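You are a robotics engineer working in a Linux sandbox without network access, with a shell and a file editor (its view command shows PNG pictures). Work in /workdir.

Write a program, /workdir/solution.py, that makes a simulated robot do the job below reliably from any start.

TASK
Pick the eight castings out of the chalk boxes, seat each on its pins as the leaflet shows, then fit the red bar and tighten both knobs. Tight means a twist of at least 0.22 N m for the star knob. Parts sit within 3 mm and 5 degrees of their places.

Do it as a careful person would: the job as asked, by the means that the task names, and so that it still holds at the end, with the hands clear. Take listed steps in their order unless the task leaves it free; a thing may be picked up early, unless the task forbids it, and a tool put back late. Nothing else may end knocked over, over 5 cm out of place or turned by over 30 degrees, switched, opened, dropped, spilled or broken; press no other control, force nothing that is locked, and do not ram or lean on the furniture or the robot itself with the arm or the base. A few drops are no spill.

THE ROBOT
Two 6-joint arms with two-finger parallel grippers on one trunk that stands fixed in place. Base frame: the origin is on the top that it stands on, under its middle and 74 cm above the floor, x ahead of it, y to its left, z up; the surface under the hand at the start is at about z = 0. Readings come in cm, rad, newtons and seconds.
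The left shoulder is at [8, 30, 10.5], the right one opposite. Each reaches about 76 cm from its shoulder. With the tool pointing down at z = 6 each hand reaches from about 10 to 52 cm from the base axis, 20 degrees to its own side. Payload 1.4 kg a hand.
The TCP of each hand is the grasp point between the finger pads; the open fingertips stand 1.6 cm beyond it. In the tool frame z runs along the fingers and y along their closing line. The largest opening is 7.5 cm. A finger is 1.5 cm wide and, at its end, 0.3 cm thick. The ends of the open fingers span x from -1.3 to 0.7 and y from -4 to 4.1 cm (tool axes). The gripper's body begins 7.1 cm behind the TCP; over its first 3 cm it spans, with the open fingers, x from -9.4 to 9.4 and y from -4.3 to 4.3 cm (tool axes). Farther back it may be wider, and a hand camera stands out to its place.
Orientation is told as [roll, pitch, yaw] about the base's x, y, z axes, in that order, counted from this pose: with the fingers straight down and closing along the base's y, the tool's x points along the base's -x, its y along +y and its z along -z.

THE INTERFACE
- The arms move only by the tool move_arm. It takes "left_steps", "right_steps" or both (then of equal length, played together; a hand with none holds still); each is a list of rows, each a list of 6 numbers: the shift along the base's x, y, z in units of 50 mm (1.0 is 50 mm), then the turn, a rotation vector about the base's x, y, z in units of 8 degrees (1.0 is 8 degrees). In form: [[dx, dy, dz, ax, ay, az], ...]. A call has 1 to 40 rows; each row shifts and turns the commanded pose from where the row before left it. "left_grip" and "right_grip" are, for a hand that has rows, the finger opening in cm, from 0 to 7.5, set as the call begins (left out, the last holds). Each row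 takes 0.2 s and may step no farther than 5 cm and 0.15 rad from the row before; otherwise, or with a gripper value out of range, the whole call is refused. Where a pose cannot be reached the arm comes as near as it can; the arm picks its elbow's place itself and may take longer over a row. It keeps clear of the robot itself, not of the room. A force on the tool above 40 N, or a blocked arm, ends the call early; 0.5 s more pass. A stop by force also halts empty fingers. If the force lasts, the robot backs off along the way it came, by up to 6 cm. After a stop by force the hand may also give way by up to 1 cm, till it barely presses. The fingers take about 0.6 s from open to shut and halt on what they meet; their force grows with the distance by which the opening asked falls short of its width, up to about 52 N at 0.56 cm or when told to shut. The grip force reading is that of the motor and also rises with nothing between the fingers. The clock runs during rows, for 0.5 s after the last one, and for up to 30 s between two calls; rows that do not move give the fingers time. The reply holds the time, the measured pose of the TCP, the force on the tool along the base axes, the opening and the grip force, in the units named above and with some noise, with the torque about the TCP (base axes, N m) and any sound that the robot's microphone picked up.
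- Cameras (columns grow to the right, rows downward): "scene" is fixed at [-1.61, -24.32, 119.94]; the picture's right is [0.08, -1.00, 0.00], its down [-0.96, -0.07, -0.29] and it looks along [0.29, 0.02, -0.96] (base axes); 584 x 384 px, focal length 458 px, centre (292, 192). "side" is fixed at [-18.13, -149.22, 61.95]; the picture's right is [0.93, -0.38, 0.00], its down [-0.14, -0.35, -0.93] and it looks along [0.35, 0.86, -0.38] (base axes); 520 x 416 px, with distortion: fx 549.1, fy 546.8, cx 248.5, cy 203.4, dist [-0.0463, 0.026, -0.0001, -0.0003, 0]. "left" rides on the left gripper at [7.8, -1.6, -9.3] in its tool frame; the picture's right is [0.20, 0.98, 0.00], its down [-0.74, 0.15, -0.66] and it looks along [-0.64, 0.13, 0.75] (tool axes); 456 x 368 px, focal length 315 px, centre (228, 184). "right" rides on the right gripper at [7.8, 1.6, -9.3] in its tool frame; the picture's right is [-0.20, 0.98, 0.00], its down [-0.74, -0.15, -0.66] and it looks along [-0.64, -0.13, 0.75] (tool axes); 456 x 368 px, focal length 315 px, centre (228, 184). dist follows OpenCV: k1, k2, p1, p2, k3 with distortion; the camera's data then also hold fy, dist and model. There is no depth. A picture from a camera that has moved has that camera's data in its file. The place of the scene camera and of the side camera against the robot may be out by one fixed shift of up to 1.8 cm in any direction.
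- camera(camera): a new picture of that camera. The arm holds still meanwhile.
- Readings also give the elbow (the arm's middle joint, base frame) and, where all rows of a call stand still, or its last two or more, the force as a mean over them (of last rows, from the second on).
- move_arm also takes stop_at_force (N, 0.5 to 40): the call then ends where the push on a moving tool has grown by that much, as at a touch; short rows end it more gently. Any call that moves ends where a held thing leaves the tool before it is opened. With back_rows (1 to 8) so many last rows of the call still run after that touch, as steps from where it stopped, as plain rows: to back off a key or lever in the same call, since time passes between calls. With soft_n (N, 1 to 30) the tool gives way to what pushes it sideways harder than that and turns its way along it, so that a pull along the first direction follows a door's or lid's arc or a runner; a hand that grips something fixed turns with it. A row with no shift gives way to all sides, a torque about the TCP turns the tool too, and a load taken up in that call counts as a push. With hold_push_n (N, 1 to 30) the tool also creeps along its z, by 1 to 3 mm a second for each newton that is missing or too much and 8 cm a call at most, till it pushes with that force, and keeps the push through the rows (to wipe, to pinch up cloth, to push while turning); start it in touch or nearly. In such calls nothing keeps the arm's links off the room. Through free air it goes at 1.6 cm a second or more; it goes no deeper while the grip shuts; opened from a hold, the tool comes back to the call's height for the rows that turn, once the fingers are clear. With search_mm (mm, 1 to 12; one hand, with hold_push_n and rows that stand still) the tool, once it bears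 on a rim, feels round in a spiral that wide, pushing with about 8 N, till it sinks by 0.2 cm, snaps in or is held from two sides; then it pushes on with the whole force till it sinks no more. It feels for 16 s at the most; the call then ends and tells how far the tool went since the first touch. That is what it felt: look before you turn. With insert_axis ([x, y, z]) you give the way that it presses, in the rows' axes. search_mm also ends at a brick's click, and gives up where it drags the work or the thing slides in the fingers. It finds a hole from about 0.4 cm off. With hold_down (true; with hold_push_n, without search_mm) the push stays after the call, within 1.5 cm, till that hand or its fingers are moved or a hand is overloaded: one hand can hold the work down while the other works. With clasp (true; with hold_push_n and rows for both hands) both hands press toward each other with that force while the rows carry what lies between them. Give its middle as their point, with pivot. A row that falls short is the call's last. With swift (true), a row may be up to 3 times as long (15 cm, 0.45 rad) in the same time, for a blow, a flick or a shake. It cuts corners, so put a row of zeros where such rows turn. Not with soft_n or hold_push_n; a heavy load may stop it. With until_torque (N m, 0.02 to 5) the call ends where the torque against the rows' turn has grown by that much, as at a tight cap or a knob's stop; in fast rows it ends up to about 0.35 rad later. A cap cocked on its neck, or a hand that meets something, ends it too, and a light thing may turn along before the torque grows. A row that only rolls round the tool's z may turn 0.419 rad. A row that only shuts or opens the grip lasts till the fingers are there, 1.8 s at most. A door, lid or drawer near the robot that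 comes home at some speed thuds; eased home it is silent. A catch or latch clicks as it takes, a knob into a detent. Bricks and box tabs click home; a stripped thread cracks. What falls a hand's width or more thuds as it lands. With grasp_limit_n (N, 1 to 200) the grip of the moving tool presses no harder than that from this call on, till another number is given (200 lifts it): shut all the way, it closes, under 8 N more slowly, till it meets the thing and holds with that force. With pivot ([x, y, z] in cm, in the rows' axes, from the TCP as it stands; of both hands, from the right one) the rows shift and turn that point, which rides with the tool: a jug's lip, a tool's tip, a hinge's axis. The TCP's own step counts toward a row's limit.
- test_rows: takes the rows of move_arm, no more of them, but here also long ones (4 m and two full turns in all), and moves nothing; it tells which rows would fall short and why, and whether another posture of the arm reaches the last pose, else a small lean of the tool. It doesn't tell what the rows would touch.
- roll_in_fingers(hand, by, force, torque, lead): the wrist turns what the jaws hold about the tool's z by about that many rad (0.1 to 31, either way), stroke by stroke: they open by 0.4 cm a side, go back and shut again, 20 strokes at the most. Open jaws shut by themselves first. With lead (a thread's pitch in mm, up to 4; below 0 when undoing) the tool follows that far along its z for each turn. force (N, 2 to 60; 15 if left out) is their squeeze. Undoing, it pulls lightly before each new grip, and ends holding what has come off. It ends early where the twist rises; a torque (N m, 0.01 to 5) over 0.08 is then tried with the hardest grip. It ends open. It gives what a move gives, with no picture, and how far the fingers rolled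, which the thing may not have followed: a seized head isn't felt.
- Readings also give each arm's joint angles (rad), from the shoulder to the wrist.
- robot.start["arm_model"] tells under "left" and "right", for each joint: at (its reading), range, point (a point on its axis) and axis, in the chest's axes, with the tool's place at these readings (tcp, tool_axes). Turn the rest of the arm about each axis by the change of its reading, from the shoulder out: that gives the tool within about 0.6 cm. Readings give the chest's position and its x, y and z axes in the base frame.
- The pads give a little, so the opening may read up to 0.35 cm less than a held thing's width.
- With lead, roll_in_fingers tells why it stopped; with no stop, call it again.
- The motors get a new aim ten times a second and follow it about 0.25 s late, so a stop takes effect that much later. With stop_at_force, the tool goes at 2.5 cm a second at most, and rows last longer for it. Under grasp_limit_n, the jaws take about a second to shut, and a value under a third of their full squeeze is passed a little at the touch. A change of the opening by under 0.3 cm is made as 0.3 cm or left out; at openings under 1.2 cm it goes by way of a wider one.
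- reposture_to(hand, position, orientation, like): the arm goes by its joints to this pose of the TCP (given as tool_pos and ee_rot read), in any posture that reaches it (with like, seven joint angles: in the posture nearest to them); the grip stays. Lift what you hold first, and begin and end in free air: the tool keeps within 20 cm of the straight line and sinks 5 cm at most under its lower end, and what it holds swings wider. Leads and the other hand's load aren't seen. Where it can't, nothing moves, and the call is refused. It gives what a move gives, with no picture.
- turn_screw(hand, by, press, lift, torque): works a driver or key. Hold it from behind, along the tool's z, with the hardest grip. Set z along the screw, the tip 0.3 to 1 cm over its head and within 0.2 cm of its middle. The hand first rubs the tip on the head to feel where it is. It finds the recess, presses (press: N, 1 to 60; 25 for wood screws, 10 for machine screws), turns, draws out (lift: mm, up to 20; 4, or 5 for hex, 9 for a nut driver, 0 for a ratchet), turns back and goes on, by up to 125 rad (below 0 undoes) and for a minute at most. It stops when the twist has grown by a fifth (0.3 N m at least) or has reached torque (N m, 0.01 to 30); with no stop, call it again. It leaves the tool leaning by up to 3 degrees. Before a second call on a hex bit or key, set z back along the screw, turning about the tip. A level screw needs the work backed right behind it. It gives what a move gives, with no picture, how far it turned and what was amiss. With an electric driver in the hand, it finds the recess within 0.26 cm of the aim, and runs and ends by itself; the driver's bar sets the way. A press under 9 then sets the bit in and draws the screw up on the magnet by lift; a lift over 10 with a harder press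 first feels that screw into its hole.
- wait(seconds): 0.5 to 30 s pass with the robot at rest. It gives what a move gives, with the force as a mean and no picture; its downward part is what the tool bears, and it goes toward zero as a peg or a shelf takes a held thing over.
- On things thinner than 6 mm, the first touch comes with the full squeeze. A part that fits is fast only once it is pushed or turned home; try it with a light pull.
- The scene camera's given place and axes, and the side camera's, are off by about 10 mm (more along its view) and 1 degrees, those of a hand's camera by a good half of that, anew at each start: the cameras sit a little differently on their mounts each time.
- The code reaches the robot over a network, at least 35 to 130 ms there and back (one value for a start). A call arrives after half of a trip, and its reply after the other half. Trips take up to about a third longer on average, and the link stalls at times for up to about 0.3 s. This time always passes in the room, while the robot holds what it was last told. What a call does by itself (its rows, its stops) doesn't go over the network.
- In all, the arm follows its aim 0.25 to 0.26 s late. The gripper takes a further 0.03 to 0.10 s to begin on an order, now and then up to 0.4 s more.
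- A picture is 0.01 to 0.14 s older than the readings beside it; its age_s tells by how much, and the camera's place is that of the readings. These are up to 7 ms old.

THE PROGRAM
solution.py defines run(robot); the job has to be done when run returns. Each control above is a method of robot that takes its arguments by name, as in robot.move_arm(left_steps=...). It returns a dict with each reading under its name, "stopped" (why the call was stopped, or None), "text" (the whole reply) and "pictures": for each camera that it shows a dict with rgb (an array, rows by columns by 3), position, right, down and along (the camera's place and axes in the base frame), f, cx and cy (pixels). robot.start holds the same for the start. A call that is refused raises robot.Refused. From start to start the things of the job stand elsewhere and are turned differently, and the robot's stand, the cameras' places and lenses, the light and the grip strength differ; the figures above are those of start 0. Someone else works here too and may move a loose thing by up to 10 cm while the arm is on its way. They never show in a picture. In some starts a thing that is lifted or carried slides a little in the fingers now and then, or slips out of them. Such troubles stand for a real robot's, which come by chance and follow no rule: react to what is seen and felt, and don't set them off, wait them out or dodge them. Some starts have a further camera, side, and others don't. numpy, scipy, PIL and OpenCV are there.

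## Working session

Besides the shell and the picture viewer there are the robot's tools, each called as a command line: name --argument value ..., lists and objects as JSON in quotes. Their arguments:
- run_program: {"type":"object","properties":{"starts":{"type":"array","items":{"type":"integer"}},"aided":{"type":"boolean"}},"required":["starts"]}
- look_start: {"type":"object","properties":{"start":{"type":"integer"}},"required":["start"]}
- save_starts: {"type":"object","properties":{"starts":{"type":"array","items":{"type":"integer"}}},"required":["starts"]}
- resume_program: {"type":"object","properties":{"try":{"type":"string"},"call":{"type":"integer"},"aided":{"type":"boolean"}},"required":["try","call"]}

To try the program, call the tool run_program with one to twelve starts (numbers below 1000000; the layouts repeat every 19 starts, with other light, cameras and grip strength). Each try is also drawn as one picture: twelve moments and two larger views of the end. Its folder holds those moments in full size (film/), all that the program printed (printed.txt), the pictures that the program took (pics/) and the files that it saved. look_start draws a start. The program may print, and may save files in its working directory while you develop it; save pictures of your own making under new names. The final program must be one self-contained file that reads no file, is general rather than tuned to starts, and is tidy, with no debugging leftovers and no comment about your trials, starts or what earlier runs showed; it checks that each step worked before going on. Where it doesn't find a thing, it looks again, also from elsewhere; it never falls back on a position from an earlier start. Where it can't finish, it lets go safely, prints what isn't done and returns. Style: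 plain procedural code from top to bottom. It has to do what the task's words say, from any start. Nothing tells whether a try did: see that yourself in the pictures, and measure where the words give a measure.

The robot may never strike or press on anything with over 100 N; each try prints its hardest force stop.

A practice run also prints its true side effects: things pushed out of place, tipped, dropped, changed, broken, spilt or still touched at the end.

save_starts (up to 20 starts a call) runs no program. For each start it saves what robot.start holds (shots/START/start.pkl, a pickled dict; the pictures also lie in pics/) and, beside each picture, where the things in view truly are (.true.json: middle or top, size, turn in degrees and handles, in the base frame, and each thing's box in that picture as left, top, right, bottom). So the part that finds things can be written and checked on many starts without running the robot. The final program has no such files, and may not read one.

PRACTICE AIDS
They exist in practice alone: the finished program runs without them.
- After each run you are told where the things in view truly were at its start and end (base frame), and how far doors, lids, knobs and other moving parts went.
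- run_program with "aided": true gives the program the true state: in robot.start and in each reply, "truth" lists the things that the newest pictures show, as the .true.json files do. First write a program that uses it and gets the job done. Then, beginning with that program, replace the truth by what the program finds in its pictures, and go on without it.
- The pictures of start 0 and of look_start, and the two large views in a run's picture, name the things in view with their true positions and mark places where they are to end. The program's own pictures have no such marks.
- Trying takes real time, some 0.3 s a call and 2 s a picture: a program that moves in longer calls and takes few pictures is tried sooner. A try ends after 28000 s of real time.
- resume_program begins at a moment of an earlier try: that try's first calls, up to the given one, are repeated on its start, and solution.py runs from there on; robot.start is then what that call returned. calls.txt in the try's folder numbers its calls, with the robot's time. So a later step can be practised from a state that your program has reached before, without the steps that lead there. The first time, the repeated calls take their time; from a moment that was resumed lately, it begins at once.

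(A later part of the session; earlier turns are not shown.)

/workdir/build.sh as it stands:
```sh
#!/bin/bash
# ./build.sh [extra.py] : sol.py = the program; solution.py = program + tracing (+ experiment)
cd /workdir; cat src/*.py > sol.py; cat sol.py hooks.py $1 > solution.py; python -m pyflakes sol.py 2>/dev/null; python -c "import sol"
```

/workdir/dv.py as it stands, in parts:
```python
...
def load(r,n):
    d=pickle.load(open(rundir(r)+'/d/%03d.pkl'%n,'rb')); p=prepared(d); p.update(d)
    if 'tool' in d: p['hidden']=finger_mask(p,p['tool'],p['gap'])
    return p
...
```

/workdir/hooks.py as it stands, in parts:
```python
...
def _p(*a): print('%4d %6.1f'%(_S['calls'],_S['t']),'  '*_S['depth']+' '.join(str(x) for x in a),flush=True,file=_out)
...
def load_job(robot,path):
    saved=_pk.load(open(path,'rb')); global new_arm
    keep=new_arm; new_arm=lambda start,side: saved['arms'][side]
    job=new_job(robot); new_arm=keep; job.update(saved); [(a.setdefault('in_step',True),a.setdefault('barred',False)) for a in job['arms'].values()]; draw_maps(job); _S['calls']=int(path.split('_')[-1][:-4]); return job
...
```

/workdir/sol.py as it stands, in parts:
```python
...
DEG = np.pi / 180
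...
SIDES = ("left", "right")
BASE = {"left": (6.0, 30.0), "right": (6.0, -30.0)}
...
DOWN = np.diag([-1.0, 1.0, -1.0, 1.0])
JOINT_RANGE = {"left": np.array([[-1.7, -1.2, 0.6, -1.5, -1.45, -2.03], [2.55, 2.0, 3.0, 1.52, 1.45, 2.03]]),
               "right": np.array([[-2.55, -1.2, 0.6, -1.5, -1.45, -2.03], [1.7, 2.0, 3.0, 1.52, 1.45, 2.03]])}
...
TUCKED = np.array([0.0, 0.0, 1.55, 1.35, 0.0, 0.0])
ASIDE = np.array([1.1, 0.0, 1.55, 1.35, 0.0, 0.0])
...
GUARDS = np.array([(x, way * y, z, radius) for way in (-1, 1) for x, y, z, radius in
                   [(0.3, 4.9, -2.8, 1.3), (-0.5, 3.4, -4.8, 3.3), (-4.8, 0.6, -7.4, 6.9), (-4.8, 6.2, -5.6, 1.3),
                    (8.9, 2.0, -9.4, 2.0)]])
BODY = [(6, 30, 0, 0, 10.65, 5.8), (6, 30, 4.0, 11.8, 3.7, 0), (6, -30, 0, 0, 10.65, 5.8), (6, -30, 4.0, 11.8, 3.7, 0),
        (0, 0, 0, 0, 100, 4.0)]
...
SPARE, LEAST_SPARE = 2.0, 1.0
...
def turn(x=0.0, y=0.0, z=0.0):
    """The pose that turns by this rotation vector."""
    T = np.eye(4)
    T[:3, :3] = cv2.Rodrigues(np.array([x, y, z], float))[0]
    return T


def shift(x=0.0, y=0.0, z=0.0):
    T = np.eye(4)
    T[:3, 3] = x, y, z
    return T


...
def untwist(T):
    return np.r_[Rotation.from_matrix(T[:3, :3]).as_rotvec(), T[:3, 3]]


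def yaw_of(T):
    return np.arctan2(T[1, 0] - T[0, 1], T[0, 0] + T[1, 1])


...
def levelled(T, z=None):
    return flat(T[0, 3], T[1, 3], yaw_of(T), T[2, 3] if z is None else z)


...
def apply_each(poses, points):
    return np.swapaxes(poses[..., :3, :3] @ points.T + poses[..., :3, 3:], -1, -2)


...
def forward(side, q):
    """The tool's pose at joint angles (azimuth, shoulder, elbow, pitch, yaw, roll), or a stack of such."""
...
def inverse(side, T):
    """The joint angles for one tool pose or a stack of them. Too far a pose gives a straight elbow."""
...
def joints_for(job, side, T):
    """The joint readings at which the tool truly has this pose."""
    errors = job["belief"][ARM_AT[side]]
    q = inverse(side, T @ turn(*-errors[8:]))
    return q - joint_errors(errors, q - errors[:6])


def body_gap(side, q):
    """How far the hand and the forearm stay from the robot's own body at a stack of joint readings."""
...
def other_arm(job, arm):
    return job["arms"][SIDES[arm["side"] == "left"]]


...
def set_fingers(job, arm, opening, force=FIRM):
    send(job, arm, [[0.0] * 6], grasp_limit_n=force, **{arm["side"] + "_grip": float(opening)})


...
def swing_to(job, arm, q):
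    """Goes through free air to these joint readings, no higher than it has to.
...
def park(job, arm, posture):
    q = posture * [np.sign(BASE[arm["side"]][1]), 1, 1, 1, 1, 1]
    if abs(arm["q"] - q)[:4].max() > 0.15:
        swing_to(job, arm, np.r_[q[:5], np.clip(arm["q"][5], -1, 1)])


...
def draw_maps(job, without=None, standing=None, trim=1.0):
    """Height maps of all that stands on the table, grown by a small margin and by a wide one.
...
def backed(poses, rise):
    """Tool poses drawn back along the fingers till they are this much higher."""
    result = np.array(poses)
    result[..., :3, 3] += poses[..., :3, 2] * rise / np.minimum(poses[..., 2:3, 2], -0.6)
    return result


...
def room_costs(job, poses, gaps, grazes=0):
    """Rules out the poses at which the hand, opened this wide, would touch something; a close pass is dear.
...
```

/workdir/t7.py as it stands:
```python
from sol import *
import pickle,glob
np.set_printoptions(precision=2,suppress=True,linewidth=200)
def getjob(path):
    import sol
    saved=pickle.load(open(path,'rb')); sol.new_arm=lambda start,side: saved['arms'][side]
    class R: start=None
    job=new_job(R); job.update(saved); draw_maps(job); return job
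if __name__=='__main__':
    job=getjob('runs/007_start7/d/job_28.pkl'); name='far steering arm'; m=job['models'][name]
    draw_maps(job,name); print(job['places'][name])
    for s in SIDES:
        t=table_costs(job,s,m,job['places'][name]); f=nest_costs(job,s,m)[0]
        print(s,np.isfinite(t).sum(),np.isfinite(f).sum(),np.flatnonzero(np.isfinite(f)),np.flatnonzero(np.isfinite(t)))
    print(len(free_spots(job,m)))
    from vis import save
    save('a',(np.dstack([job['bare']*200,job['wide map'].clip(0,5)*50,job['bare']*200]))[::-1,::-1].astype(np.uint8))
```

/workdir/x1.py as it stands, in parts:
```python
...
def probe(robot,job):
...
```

View /workdir/runs/032_start292/film.png

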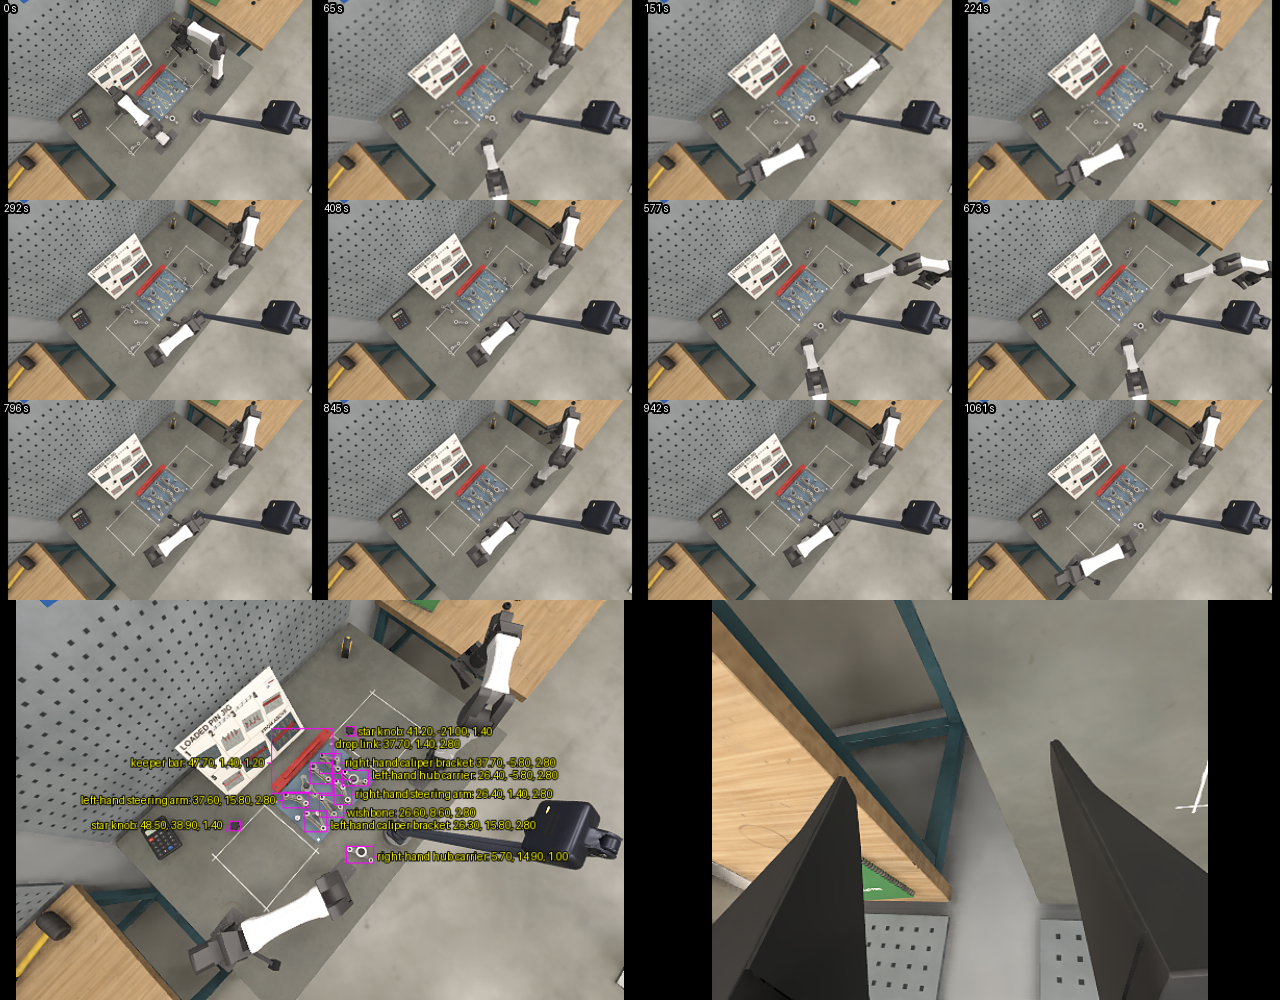

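```bash
cd /workdir; cat x6.py; cat > x7.py <<'E'
def experiment(robot):
    job=load_job(robot,'/workdir/runs/032_start292/d/job_149.pkl'); name='far hub carrier'; model=job['models'][name]
    for s in SIDES: model['setbacks'][s][:]=0
    out=[]; rng=np.random.default_rng(0); t0=_tm.time()
    def test(arm,qs):
        rows=[]; b=forward(arm['side'],arm['command'])
        for T in forward(arm['side'],qs):
            rows.append(np.r_[(T-b)[:3,3]/5,untwist(T@inv(b))[:3]/(8*DEG)].tolist()); b=T
        try: return robot.r.test_rows(**{arm['side']+'_steps':rows})['text']
        except robot.Refused as e: return 'REFUSED '+str(e)
    for side in SIDES:
        arm=job['arms'][side]; sg=np.sign(BASE[side][1])
        park(job,other_arm(job,arm),ASIDE); swing_to(job,arm,TUCKED+[-.6*sg,0,0,0,0,0])
        draw_maps(job,name,trim=2.2); place=levelled(job['places'][name],0.)
        poses=place@model['grips']; ok=np.isfinite(room_costs(job,poses,model['widths']+LEAST_SPARE,8))
        low,high=JOINT_RANGE[side]
        for gap in (7.5,5.2):
            set_fingers(job,arm,gap)
            for g in np.flatnonzero(ok):
                q=joints_for(job,side,np.array([backed(poses[g],r) for r in (10,8,6,5,4,3,2,1,0)]))
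                if ((q[-1]<low)|(q[-1]>high)).any() or body_gap(side,q[-1:])[0]<-1: continue
                qs=np.vstack([np.linspace(arm['command'],np.clip(q[0],low,high),9)[1:],q])
                out.append(('grip',side,gap,g,qs,test(arm,qs)))
            _p('grips',side,gap,len(out),_tm.time()-t0)
        set_fingers(job,arm,7.5); n=0
        while n<220:
            end=np.r_[rng.uniform(-2,8),rng.uniform(-22,22),rng.uniform(1.5,10)]; a=rng.uniform(-1,1)
            R=turn(z=rng.uniform(-np.pi,np.pi))@turn(y=-rng.uniform(-24,44)*DEG)@DOWN
            P=np.array([shift(*end+r*np.array([np.cos(a),np.sin(a),0]))@R for r in np.arange(20,-.1,-.7)])
            q=inverse(side,P); inside=((q>low)&(q<high)).all(1)
            k=np.argmin(np.r_[inside,False])
            if k<8 or body_gap(side,q[:1])[0]<5 or body_gap(side,q[:k]).min()>3: continue
            qs=np.vstack([np.linspace(arm['command'],q[0],7)[1:-1],q[:k]]); n+=1
            out.append(('scan',side,7.5,0,qs,test(arm,qs)))
        _p('scans',side,len(out),_tm.time()-t0)
        _pk.dump(out,open('d/probe.pkl','wb'))
E
./build.sh x7.py
```

```text
def experiment(robot):
    robot.start=dict(robot.start,pictures={s:robot.camera(camera=s)['pictures'][s] for s in SIDES})
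    job=new_job(robot)
    for a in job['arms'].values(): a['in_step']=False
    get_bearings(job)
    for n in list(NESTS):
        if n!='far caliper bracket':
            claim(job,n,jig_of(job['belief'])@job['models'][n]['nest']); job['done'].add(n)
    for last in (True,): install(job,'far caliper bracket',last)
    clear_away(job); print('done',sorted(job['done']))
```

resume_program --try "032_start292" --call 149

```text
start 292: the program ran to its end; ended at 506 s after 691 calls; force stops 0; side effects: none; picture: runs/033_start292/film.png
truly, at the start (base frame, cm): left-hand steering arm middle [41.1, -43.8, 1.0], turned 86.0 degrees; right-hand hub carrier middle [14.1, 14.7, 1.0], turned 118.0 degrees; drop link middle [29.8, 32.1, 1.0], turned -53.0 degrees; right-hand caliper bracket middle [23.6, -15.0, 1.0], turned 78.0 degrees; left-hand caliper bracket middle [45.0, 30.5, 1.0], turned 106.0 degrees; wishbone middle [21.7, -35.4, 1.0], turned 70.0 degrees; right-hand steering arm middle [20.7, 48.6, 1.0], turned -165.0 degrees; left-hand hub carrier middle [53.2, -26.6, 1.0], turned 3.0 degrees; keeper bar middle [47.7, 1.4, 1.2], turned -89.0 degrees; star knob middle [48.5, 38.9, 1.4], turned 92.0 degrees; star knob middle [41.2, -21.0, 1.4], turned 118.0 degrees; pin jig leaflet middle [66.4, 11.3, 13.3], turned -92.0 degrees; tape measure middle [68.5, -51.0, 3.3], turned -60.0 degrees; calculator middle [66.5, 61.0, 1.0], turned -102.0 degrees
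truly, at the end (base frame, cm): left-hand steering arm middle [37.6, 15.8, 2.8], turned -90.0 degrees; right-hand hub carrier middle [5.7, 14.9, 1.0], turned 120.0 degrees; drop link middle [29.8, 32.1, 1.0], turned -53.0 degrees; right-hand caliper bracket middle [23.6, -15.0, 1.0], turned 78.0 degrees; left-hand caliper bracket middle [45.0, 30.5, 1.0], turned 106.0 degrees; wishbone middle [21.7, -35.4, 1.0], turned 70.0 degrees; right-hand steering arm middle [20.7, 48.6, 1.0], turned -165.0 degrees; left-hand hub carrier middle [53.2, -26.6, 1.0], turned 3.0 degrees; keeper bar middle [47.7, 1.4, 1.2], turned -89.0 degrees; star knob middle [48.5, 38.9, 1.4], turned 92.0 degrees; star knob middle [41.2, -21.0, 1.4], turned 118.0 degrees
```

```bash
cd /workdir; grep -E "grips|scans" runs/033_start292/log.txt; cat runs/033_start292/printed.txt | head; cat > t_pr.py <<'E'
from t7 import *
import re
out=pickle.load(open('runs/033_start292/d/probe.pkl','rb'))
job=getjob('runs/032_start292/d/job_149.pkl'); m=job['models']['far hub carrier']
for side in SIDES:
  for gap in (7.5,5.2):
    L=[o for o in out if o[0]=='grip' and o[1]==side and o[2]==gap]
    good=[o[3] for o in L if 'fall short' not in o[5] and 'REF' not in o[5]]
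    print(side,gap,len(L),'ok',[(int(g),int(m['leans'][g]/DEG)) for g in good], 'refused',sum('REF' in o[5] for o in L))
from collections import Counter
print(Counter(re.sub(r'[\d.]+','',o[5].split('(')[-1])[:90] for o in out))
E
python t_pr.py
```

```text
 153  423.6 grips left 7.5 76 23.798433542251587
 154  432.0 grips left 5.2 152 42.39359760284424
 155  440.6 scans left 372 103.17825198173523
 158  473.2 grips right 7.5 416 125.35146975517273
 159  478.8 grips right 5.2 460 136.64718914031982
 160  483.9 scans right 680 203.35894083976746
left 7.5 76 ok [] refused 0
left 5.2 76 ok [(171, -16)] refused 0
right 7.5 44 ok [(130, -24), (170, -24), (171, -16)] refused 0
right 5.2 44 ok [(127, 32), (130, -24), (131, -16), (132, -8), (167, 32), (168, 38), (169, 44), (170, -24), (171, -16), (172, -8), (173, 0)] refused 0
Counter({"row : the arm would meet the robot's body; short by  cm and  rad; no clear posture reaches": 375, 'every row is in reach': 184, ' is at the shoulder); short by  cm and  rad; no clear posture reaches the last pose from h': 96, "row : the arm would meet the robot's body; short by  cm and  rad; another posture of the a": 15, ' is at the shoulder); short by  cm and  rad; another posture of the arm reaches the last p': 8, 'row : the arm would meet the other arm; short by  cm and  rad; no clear posture reaches th': 2})
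```

```bash
cd /workdir; cat > t_pr2.py <<'E'
from t7 import *
import re
out=pickle.load(open('runs/033_start292/d/probe.pkl','rb'))
def parts(side,q):
    tool=forward(side,q); balls=apply_each(tool,GUARDS[:,:3]); g=[]
    for x,y,*half,r in BODY:
        b=abs(balls-[x,y,0])-half
        g.append(norm(np.maximum(b,0),axis=-1)+np.minimum(b.max(-1),0)-r-GUARDS[:,3])
    g=np.array(g); i=np.unravel_index(g.argmin(),g.shape); return round(float(g.min()),2),int(i[0]),int(i[1])
B=[];P=[]
for kind,side,gap,g,qs,t in out:
    k=len(qs)
    if 'fall short' in t:
        k=int(re.search(r'\(row (\d+)',t).group(1))-1
        if "body" in t.split(';')[0]: B.append((kind,side,gap,qs[k],qs[k-1],k,t))
    P+=[(side,gap,q) for q in qs[max(0,k-6):k]]
if __name__=='__main__':
  print([o[5] for o in out if 'shoulder' in o[5]][0])
  for side in SIDES:
    L=[b for b in B if b[1]==side and b[2]==7.5 and b[5]>7]
    G=np.array([body_gap(side,b[3][None])[0] for b in L]); print(side,len(L),np.percentile(G,[0,10,25,50,75,90,100]))
    for i in np.argsort(-G)[:90:3]:
        b=L[i]; T=forward(side,b[3]); print(b[0],'%.2f'%G[i],parts(side,b[3]),np.degrees(b[3]).round(0),T[:3,3].round(1),'yaw %d'%(yaw_of(T@DOWN)/DEG),re.search(r'short by (.*?);',b[6]).group(1))
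E
python t_pr2.py | cut -c1-200
```

```text
left hand would fall short: row 9, 13, 14, 15, 16, 17 (row 9: joint 4 at its end (1 is at the shoulder); short by 1.3 cm and 0.052 rad; no clear posture reaches the last pose from here)
left 182 [-6.23 -4.17 -2.79 -0.77  0.88  1.81  3.78]
scan 3.78 (3.78, 4, 2) [-78.   2. 124.  76.   5. -11.] [11.  17.7  6.8] yaw -90 0.4 cm and 0.0 rad
grip 3.24 (3.24, 0, 5) [-53.  -9. 132.  72. -14.  48.] [ 8.1 15.4  7. ] yaw -2 0.5 cm and 0.0 rad
grip 2.56 (2.56, 0, 6) [-49. -13. 135.  71. -15.  55.] [ 8.  15.6  6.9] yaw 7 0.5 cm and 0.0 rad
scan 2.47 (2.47, 3, 1) [-75.  42.  68.  70. -17.  86.] [  8.4 -15.    4.9] yaw 10 0.3 cm and 0.0 rad
grip 2.10 (2.1, 0, 6) [-57. -19. 137.  70.  -9.  64.] [ 7.3 15.8  6.7] yaw 7 0.7 cm and 0.0 rad
grip 1.96 (1.96, 4, 7) [-94. -17. 134.  68.  -2. -39.] [ 7.3 16.5  6.3] yaw -133 0.9 cm and 0.0 rad
grip 1.81 (1.81, 0, 6) [-67. -24. 138.  70.  -2.  74.] [ 6.6 16.   6.4] yaw 6 1.0 cm and 0.0 rad
scan 1.70 (1.7, 1, 0) [-86.   2. 130.  68.   6. -15.] [ 9.7 17.1  3.9] yaw -101 0.3 cm and 0.0 rad
grip 1.58 (1.58, 0, 6) [-79. -25. 138.  68.   4.  56.] [ 6.2 16.6  6.3] yaw -23 1.0 cm and 0.0 rad
grip 1.49 (1.49, 0, 6) [-79. -26. 138.  69.   5.  65.] [ 6.1 16.5  6.3] yaw -13 1.0 cm and 0.0 rad
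scan 1.38 (1.71, 3, 5) [-84.  38.  73.  66. -35. -84.] [  4.3 -14.7   4.6] yaw -169 0.8 cm and 0.0 rad
grip 1.31 (1.31, 0, 6) [-90. -27. 138.  72.  14.  87.] [ 5.7 16.5  6.2] yaw -3 1.0 cm and 0.0 rad
scan 1.07 (1.07, 0, 6) [-30. -23. 139.  71. -12.  61.] [12.4 18.1  7. ] yaw 31 0.7 cm and 0.0 rad
grip 1.02 (1.02, 0, 3) [-88. -25. 138.  74. -10. -95.] [ 7.9 16.5  6.2] yaw 177 1.1 cm and 0.0 rad
grip 0.95 (0.95, 0, 6) [-90. -29. 139.  70.  13.  76.] [ 5.7 16.8  6.2] yaw -13 1.0 cm and 0.0 rad
grip 0.90 (0.9, 0, 8) [-79. -26. 138.  73.   6.  95.] [ 6.2 16.1  6.3] yaw 16 1.0 cm and 0.0 rad
grip 0.75 (0.75, 0, 6) [-90. -30. 140.  68.  12.  66.] [ 5.7 17.1  6.2] yaw -23 1.0 cm and 0.0 rad
grip 0.52 (0.52, 0, 8) [-79. -26. 138.  74.   6. 106.] [ 6.2 15.9  6.3] yaw 26 1.0 cm and 0.0 rad
scan 0.43 (0.43, 0, 6) [-56. -32. 139.  70.   6.  66.] [11.2 18.4  7.1] yaw 10 0.5 cm and 0.0 rad
scan 0.26 (0.26, 4, 0) [-74.  22. 108.  63.  -9.  31.] [8.4 4.6 1.6] yaw -41 0.4 cm and 0.0 rad
scan 0.14 (0.14, 1, 6) [-52. -24. 148.  57.  -4.  87.] [10.7 15.1  2.4] yaw 35 1.0 cm and 0.0 rad
scan 0.03 (0.03, 0, 4) [-64. -42. 154.  34. -21. -28.] [11.  10.9  4.5] yaw -98 0.4 cm and 0.0 rad
scan -0.04 (-0.04, 4, 2) [-83.   6. 128.  65.  -9.  23.] [ 3.8 14.7  2.9] yaw -58 0.7 cm and 0.0 rad
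grip -0.14 (-0.14, 0, 7) [-67. -30. 139.  76.  -2. 104.] [ 6.7 16.1  7.2] yaw 36 0.6 cm and 0.0 rad
scan -0.25 (1.5, 2, 7) [-88.  22.  97.  24. -15. -19.] [  5.1 -17.1   6.3] yaw -111 1.0 cm and 0.0 rad
scan -0.30 (-0.3, 4, 1) [-82.   4. 125.  27.   0.   1.] [10.5 -2.   2.2] yaw -81 0.4 cm and 0.0 rad
scan -0.37 (-0.37, 4, 4) [-87.  13. 120.   7.  -0.  -0.] [  8.2 -12.2   3.1] yaw -87 0.4 cm and 0.0 rad
scan -0.40 (-0.4, 0, 0) [-92. -32. 137.  75.   1. -56.] [ 9.5 19.1  8.4] yaw -148 0.6 cm and 0.0 rad
scan -0.45 (-0.45, 4, 1) [-82.  27.  98.  65.  -0.   1.] [10.   1.3  1.9] yaw -80 0.5 cm and 0.0 rad
scan -0.53 (-0.53, 0, 4) [-97. -36. 152.  40. -17. -33.] [ 1.4 12.8  3. ] yaw -133 0.3 cm and 0.0 rad
right 146 [-6.63 -4.56 -3.38 -1.26 -0.29  0.71  3.4 ]
scan 3.40 (3.4, 2, 1) [ 81. -18. 135.  66.   5. -55.] [  3.3 -14.9   6.1] yaw 25 0.7 cm and 0.0 rad
scan 2.20 (2.2, 0, 6) [ 78.  46.  53.  80.   7. -94.] [ 9.2 17.   7.3] yaw -15 0.5 cm and 0.0 rad
scan 1.46 (1.46, 0, 6) [ 81.  51.  45.  85.  -1. -83.] [ 9.5 16.9  6.8] yaw -1 0.9 cm and 0.0 rad
grip 1.09 (2.01, 1, 0) [85. 38. 71. 67. 22. 79.] [ 7.8 14.3  4.5] yaw 165 0.6 cm and 0.0 rad
scan 0.80 (0.8, 3, 0) [ 42. -12. 142.  60.  10. -43.] [ 10.7 -17.8   2.8] yaw -2 0.5 cm and 0.0 rad
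scan 0.71 (0.71, 2, 2) [  13.  -36.  141.   70.   13. -111.] [ 19.1 -18.8   9.1] yaw -97 0.7 cm and 0.0 rad
grip 0.68 (0.68, 1, 0) [82. 38. 75. 63. 30. 82.] [ 7.6 14.3  3.4] yaw 165 1.0 cm and 0.0 rad
scan 0.56 (1.31, 0, 7) [ 86.  28.  92.  29. -17. -26.] [12.3 17.3  4.2] yaw 55 0.6 cm and 0.0 rad
scan 0.38 (0.38, 2, 9) [ 77. -24. 145.  37.   3.   8.] [ 10.3 -10.3   3.1] yaw 85 0.4 cm and 0.0 rad
scan 0.19 (0.19, 2, 1) [ 10. -19. 146.  61.  10. -49.] [ 15.2 -22.1   2.8] yaw -39 0.4 cm and 0.0 rad
scan 0.05 (0.05, 4, 7) [ 81.  20. 110.  69.  -6.  16.] [12.4 -8.9  2.7] yaw 98 0.8 cm and 0.0 rad
scan -0.08 (-0.08, 3, 5) [ 82. -18. 143.  52.   3.  50.] [ 10.7 -14.9   2.1] yaw 131 0.7 cm and 0.0 rad
grip -0.28 (-0.28, 1, 0) [83. 35. 83. 52. 28. 69.] [ 6.9 14.4  2.3] yaw 154 1.3 cm and 0.0 rad
scan -0.32 (-0.32, 2, 6) [ 56. -38. 138.  81.  36.  92.] [  6.9 -17.7   9.4] yaw 147 0.4 cm and 0.0 rad
scan -0.38 (-0.38, 1, 7) [ 81.  56.  45.  87.   6. -36.] [ 8.7 12.5  3.1] yaw 44 0.6 cm and 0.0 rad
scan -0.46 (-0.46, 2, 3) [ 11. -35. 140.  76.  14. -86.] [ 15.8 -19.8   9.1] yaw -75 0.5 cm and 0.0 rad
scan -0.59 (-0.59, 2, 1) [-12. -25. 137.  82.  17. -50.] [ 15.4 -23.8   9.8] yaw -63 0.5 cm and 0.0 rad
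scan -0.65 (-0.65, 2, 2) [  59.  -36.  137.   81.   -8. -109.] [ 10.8 -18.7   8.6] yaw -50 0.8 cm and 0.0 rad
grip -0.78 (0.73, 0, 7) [ 89.  42.  65.  68.  -8. -53.] [ 5.9 14.4  4.6] yaw 34 1.2 cm and 0.0 rad
scan -0.81 (-0.81, 2, 9) [ 66. -20. 135.  62.   1.  15.] [ 12.8 -16.8   6.1] yaw 81 0.7 cm and 0.0 rad
scan -0.86 (-0.86, 0, 7) [81. 40. 69. 44.  2.  4.] [14.1 20.6  5.1] yaw 85 0.6 cm and 0.0 rad
scan -0.99 (-0.99, 2, 9) [ 65. -21. 138.  62.   0.  23.] [ 13.2 -18.5   5.3] yaw 88 0.9 cm and 0.0 rad
scan -1.10 (-1.1, 4, 9) [ 80.  39.  74.  87.   6. -17.] [8.6 1.5 5.8] yaw 62 0.7 cm and 0.0 rad
scan -1.15 (-1.15, 4, 7) [ 86.   1. 129.  13.  -2.  -2.] [9.  5.5 3.8] yaw 82 0.8 cm and 0.0 rad
scan -1.19 (-0.87, 4, 9) [ 89.  17. 106.  18. -18. -20.] [10.  15.1  6.5] yaw 62 0.5 cm and 0.0 rad
scan -1.43 (-1.43, 4, 6) [ 83.   6. 120.  48.  -6. -39.] [ 8.4 -2.5  3.2] yaw 43 0.7 cm and 0.0 rad
scan -1.45 (-1.45, 4, 7) [88. 21. 98. 55.  3. 32.] [8.4 4.3 4. ] yaw 120 0.8 cm and 0.0 rad
scan -1.53 (-1.53, 2, 4) [ 78. -43. 141.  48.  -5.  -8.] [ 10.8 -11.9   9.7] yaw 68 0.7 cm and 0.0 rad
scan -1.68 (-1.68, 4, 7) [ 73. -10. 135.  25.  31.  43.] [8.8 0.1 5.6] yaw 124 0.6 cm and 0.0 rad
scan -1.90 (-1.9, 4, 7) [ 84.  -2. 131.  44.   0.   3.] [ 8.6 -7.2  2. ] yaw 86 0.6 cm and 0.0 rad
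```

```bash
cd /workdir; grep -c "robot's body" runs/02[15]_*/log.txt runs/032_*/log.txt 2>/dev/null | grep -v ":0"; grep -h -B2 "robot's body" runs/021_*/log.txt runs/032_start29[013-9]/log.txt runs/032_start3*/log.txt | cut -c1-190 | head -40; grep -n -E "CHECKPOINT install wishbone|scene #|survey" runs/032_start318/log.txt | cut -c1-200 | head -30
```

```text
runs/032_start292/log.txt:25
runs/032_start300/log.txt:104
 459  976.5 => True
 459  976.5 set_down  right <31.00 -30.00 0.00 yaw -15.0 tilt 0.0>
 460  982.7   TEXT right hand out of reach, approached as far as the arm can: row 28 (row 28: the arm would meet the robot's body; short by 0.6 cm and 0.017 rad)
--
 464  989.3   let_go  right 5.77
 465  990.3     fingers 5.8 gap 5.77 force 0.1
 466  992.5     TEXT right hand out of reach, approached as far as the arm can: row 8 (row 8: the arm would meet the robot's body; short by 0.8 cm and 0.0 rad)
--
 466  992.5   plan right knob <31.20 -30.17 -0.26 yaw -15.3 tilt 0.5> {side=right grip=203 spot=None turn=1.31 spare=2.00} lean 0 cost 0.1
 467  993.9   fingers 7.5 gap 7.48 force 0.0
 468  994.7   TEXT right hand out of reach, approached as far as the arm can: row 1 (row 1: the arm would meet the robot's body; short by 0.5 cm and 0.017 rad)
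 468  994.7   drive r 20 err [-3.19 -3.44 -3.66] dq [-13.17 -40.95  41.58 -40.88  25.14  96.25] F [0.8, 1.2, -2.4] Mz -0.06 gap 7.48
 469  995.6   TEXT right hand out of reach, approached as far as the arm can: row 1 (row 1: the arm would meet the robot's body; short by 0.4 cm and 0.017 rad)
 469  995.6   drive r 19 err [  4.7   -6.44 -10.92] dq [-31.15 -23.38  45.15 -54.78  31.84  68.86] F [0.9, 0.9, -1.8] Mz -0.07 gap 7.48
 469  995.6   recover  right knob <31.20 -30.17 -0.26 yaw -15.3 tilt 0.5> 0.00
 470  996.7     TEXT right hand out of reach, approached as far as the arm can: row 1 (row 1: the arm would meet the robot's body; short by 0.3 cm and 0.017 rad)
 470  996.7     drive r 24 err [-3.7  -5.48 -8.38] dq [-17.37 -39.01  50.5  -51.88  25.23 115.57] F [0.6, 0.9, -1.1] Mz -0.09 gap 7.48
 471  997.5     TEXT right hand out of reach, approached as far as the arm can: row 1 (row 1: the arm would meet the robot's body; short by 0.3 cm and 0.017 rad)
 471  997.5     drive r 17 err [-0.26 -3.52 -8.37] dq [-17.72 -39.88  51.28 -51.83  25.03  55.92] F [1.0, 1.1, -1.9] Mz -0.06 gap 7.48
 472  998.5     TEXT right hand out of reach, approached as far as the arm can: row 2 (row 2: the arm would meet the robot's body; short by 0.4 cm and 0.017 rad)
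 472  998.5     drive r 14 err [-0.25  0.44 -8.35] dq [-18.63 -40.19  51.45 -51.9   24.91  -3.09] F [0.7, 1.0, -1.6] Mz -0.07 gap 7.48
 473  999.3     TEXT right hand out of reach, approached as far as the arm can: row 1 (row 1: the arm would meet the robot's body; short by 0.4 cm and 0.017 rad)
--
 473  999.3   => False
 474 1003.3   drive l 14 err [-0.3   0.02 -0.2 ] dq [ 0.21  0.43 -0.18 -0.42  0.07  0.04] F [2.3, -3.2, -2.0] Mz 0.0 gap 7.5
 475 1004.1   TEXT right hand out of reach, approached as far as the arm can: row 1 (row 1: the arm would meet the robot's body; short by 0.5 cm and 0.017 rad)
--
 476 1004.1   survey {'right knob': '<67.40 -58.60 0.00 yaw 0.0 tilt 0.0>'} leaflet [[ 58.18 -29.56] [ 56.18  13.44]]
 476 1004.1   plan right knob <67.40 -58.60 0.00 yaw 0.0 tilt 0.0> None 
 477 1005.8   TEXT right hand out of reach, approached as far as the arm can: row 1 (row 1: the arm would meet the robot's body; short by 0.4 cm and 0.017 rad)
 477 1005.8   drive r 23 err [-26.79  20.81  -6.75] dq [  6.39 -88.65 111.99 -33.79  24.85  26.48] F [2.2, 0.8, -2.6] Mz -0.07 gap 7.48
 478 1006.7   TEXT right hand out of reach, approached as far as the arm can: row 1 (row 1: the arm would meet the robot's body; short by 0.3 cm and 0.017 rad)
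 478 1006.7   drive r 23 err [-26.78  20.81  -6.74] dq [  6.4  -88.62 111.96 -33.79  24.84  26.46] F [0.7, 1.7, -1.5] Mz -0.03 gap 7.48
 478 1006.7   recover  right knob <67.40 -58.60 0.00 yaw 0.0 tilt 0.0> 0.00
 479 1007.8     TEXT right hand out of reach, approached as far as the arm can: row 1 (row 1: the arm would meet the robot's body; short by 0.4 cm and 0.017 rad)
 479 1007.8     drive r 24 err [-26.81  15.95  -9.23] dq [ -0.54 -86.4  114.2  -40.04  35.72  45.62] F [1.4, 0.4, -2.6] Mz -0.06 gap 7.48
 480 1008.6     TEXT right hand out of reach, approached as far as the arm can: row 1 (row 1: the arm would meet the robot's body; short by 0.4 cm and 0.017 rad)
--
 480 1008.6   => False
 481 1012.5   drive l 14 err [ 0.1   0.01 -0.17] dq [ 0.03  0.01  0.36 -0.37 -0.39 -0.16] F [1.4, 3.5, 1.8] Mz -0.02 gap 7.5
5:   5   17.0 scene #1
33:  23   80.8 survey {'red bar': '<48.00 -27.00 0.00 yaw 82.0 tilt 0.0>', 'drop link': '<40.01 15.98 0.00 yaw -80.0 tilt 0.0>', 'near steering arm': '<17.75 8.09 0.00 yaw 36.0 tilt 0.0>', 'near hub c
52:  26  105.5 scene #11
167:  67  180.6 scene #22
273: 108  251.5 scene #33
390: 152  335.2 scene #44
501: 196  418.0 scene #55
592: 233  489.0 CHECKPOINT install wishbone False
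596: 236  500.4   scene #65
597: 236  500.4   survey {'red bar': '<48.00 -27.00 0.00 yaw 82.0 tilt 0.0>', 'near steering arm': '<17.75 8.09 0.00 yaw 36.0 tilt 0.0>', 'near hub carrier': '<22.58 -62.84 0.00 yaw 174.0 tilt 0.0>', 
598: 237  500.4   scene #66
599: 237  500.4   survey {'red bar': '<48.00 -27.00 0.00 yaw 82.0 tilt 0.0>', 'near steering arm': '<17.75 8.09 0.00 yaw 36.0 tilt 0.0>', 'near hub carrier': '<22.58 -62.84 0.00 yaw 174.0 tilt 0.0>', 
602: 240  511.6   scene #67
603: 240  511.6   survey {'red bar': '<48.00 -27.00 0.00 yaw 82.0 tilt 0.0>', 'near steering arm': '<17.78 8.15 0.00 yaw 36.0 tilt 0.0>', 'right knob': '<26.00 -48.80 0.00 yaw 0.0 tilt 0.0>', 'left kn
606: 243  521.5   scene #68
607: 243  521.5   survey {'red bar': '<48.00 -27.00 0.00 yaw 82.0 tilt 0.0>', 'near steering arm': '<17.78 8.15 0.00 yaw 36.0 tilt 0.0>', 'near hub carrier': '<22.62 -62.81 0.00 yaw 173.4 tilt 0.0>', 
887: 353  778.0 CHECKPOINT install wishbone True
891: 356  787.9   scene #106
892: 356  787.9   survey {'red bar': '<48.00 -27.00 0.00 yaw 82.0 tilt 0.0>', 'left knob': '<41.00 -0.60 0.00 yaw 0.0 tilt 0.0>', 'right knob': '<26.40 -49.00 0.00 yaw 0.0 tilt 0.0>'} leaflet [[ 57.42
893: 357  787.9   scene #107
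894: 357  787.9   survey {'red bar': '<48.00 -27.00 0.00 yaw 82.0 tilt 0.0>', 'left knob': '<40.60 -0.80 0.00 yaw 0.0 tilt 0.0>', 'right knob': '<26.20 -48.80 0.00 yaw 0.0 tilt 0.0>'} leaflet [[ 57.42
897: 360  798.1   scene #108
898: 360  798.1   survey {'red bar': '<48.00 -27.00 0.00 yaw 82.0 tilt 0.0>', 'right knob': '<26.20 -48.80 0.00 yaw 0.0 tilt 0.0>', 'left knob': '<41.00 -0.40 0.00 yaw 0.0 tilt 0.0>'} leaflet [[ 57.42
901: 363  807.2   scene #109
902: 363  807.2   survey {'red bar': '<48.00 -27.00 0.00 yaw 82.0 tilt 0.0>', 'left knob': '<40.80 -0.60 0.00 yaw 0.0 tilt 0.0>', 'right knob': '<26.20 -48.80 0.00 yaw 0.0 tilt 0.0>'} leaflet [[ 57.42grep: runs/021_*/log.txt: No such file or directory
```

```bash
cd /workdir; awk '$1>=452 && $1<=469' runs/032_start300/log.txt | cut -c1-230 | head -60; echo ...; grep -n "robot's body" runs/032_start300/log.txt | tail -2 | cut -c1-150; tail -32 runs/032_start300/log.txt | cut -c1-170; cat runs/032_start300/printed.txt
```

```text
 452  965.1   drive r 3 err [-0.02  0.08 -0.07] dq [ 0.13  0.29 -0.52  0.56 -0.23 -0.16] F [-6.2, 2.3, -0.5] Mz 0.04 gap 4.77
 453  965.1   look #108 <59.94 -35.53 6.68 yaw 42.9 tilt 43.6>
 453  965.1   match right knob 0.90 seen 1.00 d [ 0.09 -0.52  0.17] [ 0.09  0.24 -0.12]
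 453  965.1   take  right right knob <-0.30 -0.17 2.57 yaw 30.0 tilt 44.0> 3.80 4.19
 454  968.1     drive r 8 err [-0.19 -0.16 -0.08] dq [-0.24  0.05 -0.05  0.52  0.2   0.15] F [-7.0, 2.5, 0.0] Mz 0.0 gap 4.77
 455  969.5     drive r 1 err [ 0.17 -0.21  0.04] dq [-0.2   0.41 -0.78  0.26  0.1   0.04] F [-6.1, 1.0, -0.7] Mz 0.08 gap 4.77
 456  970.9     drive r 1 err [ 0.24 -0.01  0.18] dq [ 0.03  0.25 -0.72  0.08  0.    0.01] F [6.8, -2.0, 0.6] Mz 0.06 gap 4.77
 457  972.7     fingers 0.0 gap 3.85 force 7.3
 458  974.0     fingers 0.0 gap 3.77 force 55.8
 458  974.0   => True
 459  976.5   drive r 6 err [-0.24  0.05 -0.58] dq [ 0.04  0.43  0.21  0.38 -0.14  0.25] F [4.9, -1.6, -0.7] Mz -0.05 gap 3.77
 459  976.5 => True
 459  976.5 set_down  right <31.00 -30.00 0.00 yaw -15.0 tilt 0.0>
 460  982.7   TEXT right hand out of reach, approached as far as the arm can: row 28 (row 28: the arm would meet the robot's body; short by 0.6 cm and 0.017 rad)
 460  982.7   drive r 28 err [ 0.61 -0.28  0.73] dq [-0.74  1.7  -2.06  0.35  0.84  1.35] F [1.3, -0.5, 1.4] Mz 0.04 gap 3.77
 461  984.5   drive r 3 err [ 0.55 -0.47  0.24] dq [-0.41 -0.38  0.5  -2.16 -0.73 -0.45] F [0.7, -1.6, 1.8] Mz 0.04 gap 3.77
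 462  984.5   look #109 <28.10 -31.33 6.44 yaw 14.5 tilt 45.8>
 462  984.5   match right knob 0.77 seen 0.82 d [-1.16 -0.05 -2.55] [0.92 0.47 0.08]
 462  984.5   match right knob 0.67 seen 0.85 d [ 0.24 -0.24  3.67] [ 0.4   0.12 -0.05]
 462  984.5   hold True [2.51 0.55 1.11] [-0.82 -0.    0.68] TRUE 
 463  987.3   drive r 6 err [ 0.24 -0.14 -0.09] dq [-0.01  0.49  0.24 -1.25 -0.41 -0.63] F [0.0, 1.3, 2.0] Mz -0.08 gap 3.77
 464  989.3   drive r 4 err [ 0.18 -0.16  0.03] dq [-0.32  0.14  0.15 -0.8   0.04  0.  ] F [0.0, -1.3, 1.8] Mz 0.07 gap 3.77
 464  989.3   let_go  right 5.77
 465  990.3     fingers 5.8 gap 5.77 force 0.1
 466  992.5     TEXT right hand out of reach, approached as far as the arm can: row 8 (row 8: the arm would meet the robot's body; short by 0.8 cm and 0.0 rad)
 466  992.5     drive r 8 err [ 1.58  0.14 -0.88] dq [ 2.82  2.96  2.25 -8.06 -1.84 -3.06] F [-0.6, 2.1, -2.9] Mz -0.07 gap 5.77
 466  992.5 find  right knob
 466  992.5   plan right knob <31.20 -30.17 -0.26 yaw -15.3 tilt 0.5> {side=right grip=203 spot=None turn=1.31 spare=2.00} lean 0 cost 0.1
 467  993.9   fingers 7.5 gap 7.48 force 0.0
 468  994.7   TEXT right hand out of reach, approached as far as the arm can: row 1 (row 1: the arm would meet the robot's body; short by 0.5 cm and 0.017 rad)
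 468  994.7   drive r 20 err [-3.19 -3.44 -3.66] dq [-13.17 -40.95  41.58 -40.88  25.14  96.25] F [0.8, 1.2, -2.4] Mz -0.06 gap 7.48
 469  995.6   TEXT right hand out of reach, approached as far as the arm can: row 1 (row 1: the arm would meet the robot's body; short by 0.4 cm and 0.017 rad)
 469  995.6   drive r 19 err [  4.7   -6.44 -10.92] dq [-31.15 -23.38  45.15 -54.78  31.84  68.86] F [0.9, 0.9, -1.8] Mz -0.07 gap 7.48
 469  995.6   recover  right knob <31.20 -30.17 -0.26 yaw -15.3 tilt 0.5> 0.00
...
1342: 610 1210.8     TEXT right hand out of reach, approached as far as the arm can: row 1 (row 1: the arm would meet the robot's body; short by 0.3 c
1344: 611 1211.5     TEXT right hand out of reach, approached as far as the arm can: row 1 (row 1: the arm would meet the robot's body; short by 0.4 c
 721 1532.4   fingers 0.0 gap 3.35 force 60.3
 722 1541.0   STOPPED stopped in row 33 (right hand): the torque grew by the amount asked; the commanded pose is now the measured one
 722 1541.0   TEXT stopped in row 33 (right hand): the torque grew by the amount asked; the commanded pose is now the measured one
 722 1541.0   drive r 60 err [ 0.03 -0.24  0.07] dq [  4.89  12.15 -13.87   1.52  -0.03  89.37] F [0.0, -0.6, 0.9] Mz -0.1 gap 3.35
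 722 1541.0   draw_tight  right [ 32.71 -19.9    4.7 ]
 723 1542.4     drive r 1 err [-0.03 -0.13  0.04] dq [ 0.02 -0.12  0.05  0.02 -0.08  1.48] F [-1.9, -2.2, -1.3] Mz 0.1 gap 3.35
 724 1543.8     drive r 1 err [-0.03 -0.3   0.03] dq [-0.09 -0.02 -0.04  0.17 -0.18  2.52] F [2.4, -0.2, 5.4] Mz 0.26 gap 3.35
 725 1545.2     drive r 1 err [ 0.09 -0.26  0.04] dq [-0.02 -0.24  0.12 -0.36 -0.09  3.31] F [4.1, 0.2, 2.2] Mz 0.4 gap 3.35
 726 1546.6     drive r 1 err [-0.02 -0.3   0.02] dq [ 0.03 -0.01 -0.05  0.04 -0.16  3.57] F [1.1, -1.1, 3.5] Mz 0.4 gap 3.35
 727 1548.0     drive r 1 err [-0.02 -0.32  0.05] dq [-0.01 -0.03 -0.1   0.09 -0.12  3.73] F [3.1, -0.1, 0.9] Mz 0.48 gap 3.35
 728 1549.3     drive r 1 err [ 0.08 -0.26  0.01] dq [ 0.01 -0.07  0.01 -0.28 -0.13  3.49] F [4.8, -0.4, 2.6] Mz 0.48 gap 3.35
 729 1550.7     drive r 1 err [-0.02 -0.32  0.03] dq [-0.01 -0.05 -0.04  0.01 -0.15  3.75] F [5.8, 0.7, 0.6] Mz 0.45 gap 3.35
 730 1552.1     drive r 1 err [-0.03 -0.31  0.03] dq [ 0.05 -0.05 -0.05  0.01 -0.23  3.76] F [6.5, -1.0, 0.5] Mz 0.51 gap 3.35
 731 1553.5     drive r 1 err [-0.03 -0.31  0.03] dq [ 0.09  0.05 -0.16  0.08 -0.21  4.14] F [4.6, -0.7, 0.0] Mz 0.57 gap 3.35
 732 1554.9     drive r 1 err [ 0.1  -0.26  0.04] dq [ 0.12  0.01 -0.19 -0.2  -0.28  3.88] F [6.4, 0.4, 2.2] Mz 0.55 gap 3.35
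 733 1556.3     drive r 1 err [-0.01 -0.33  0.03] dq [ 0.13 -0.04 -0.08 -0.09 -0.34  4.29] F [5.4, -0.6, 1.5] Mz 0.59 gap 3.35
 734 1557.7     drive r 1 err [-0.03 -0.33  0.03] dq [ 0.15 -0.01 -0.12 -0.04 -0.39  4.28] F [5.9, -0.5, 1.6] Mz 0.66 gap 3.35
 734 1557.7   => True
 734 1557.7   let_go  right 5.80
 735 1558.6     fingers 5.8 gap 5.84 force 0.2
 736 1561.0     drive r 6 err [-0.11 -0.   -0.03] dq [ 0.25 -0.35  0.43 -0.27 -0.26  0.32] F [-0.2, -0.6, -2.2] Mz -0.06 gap 5.84
 736 1561.0   check_off  right right knob
 737 1562.0     fingers 7.5 gap 7.5 force 0.1
 738 1562.0     look #146 <32.62 -20.19 11.55 yaw -15.3 tilt 0.9>
 738 1562.0     match right knob 0.99 seen 1.00 d [ -0.07   0.02 -14.66] [-0.22  0.06  0.21]
 738 1562.0     TRUE 
 738 1562.0   => True
 739 1566.2 drive l 14 err [-0.03 -0.08 -0.02] dq [ 0.03 -0.16  0.22 -0.02 -0.09 -0.07] F [0.7, 2.9, 2.6] Mz -0.03 gap 7.5
 740 1567.0 reposture_to
 742 1571.5 drive r 13 err [-0.15 -0.16  0.15] dq [ 0.14 -0.1  -0.28  0.02 -0.97 -0.01] F [0.6, 0.0, -1.5] Mz -0.02 gap 7.5
 743 1572.3 reposture_to
 744 1573.1 END real 2080 cpu 115
Done: castings seated, bar fitted, both knobs tight.
```

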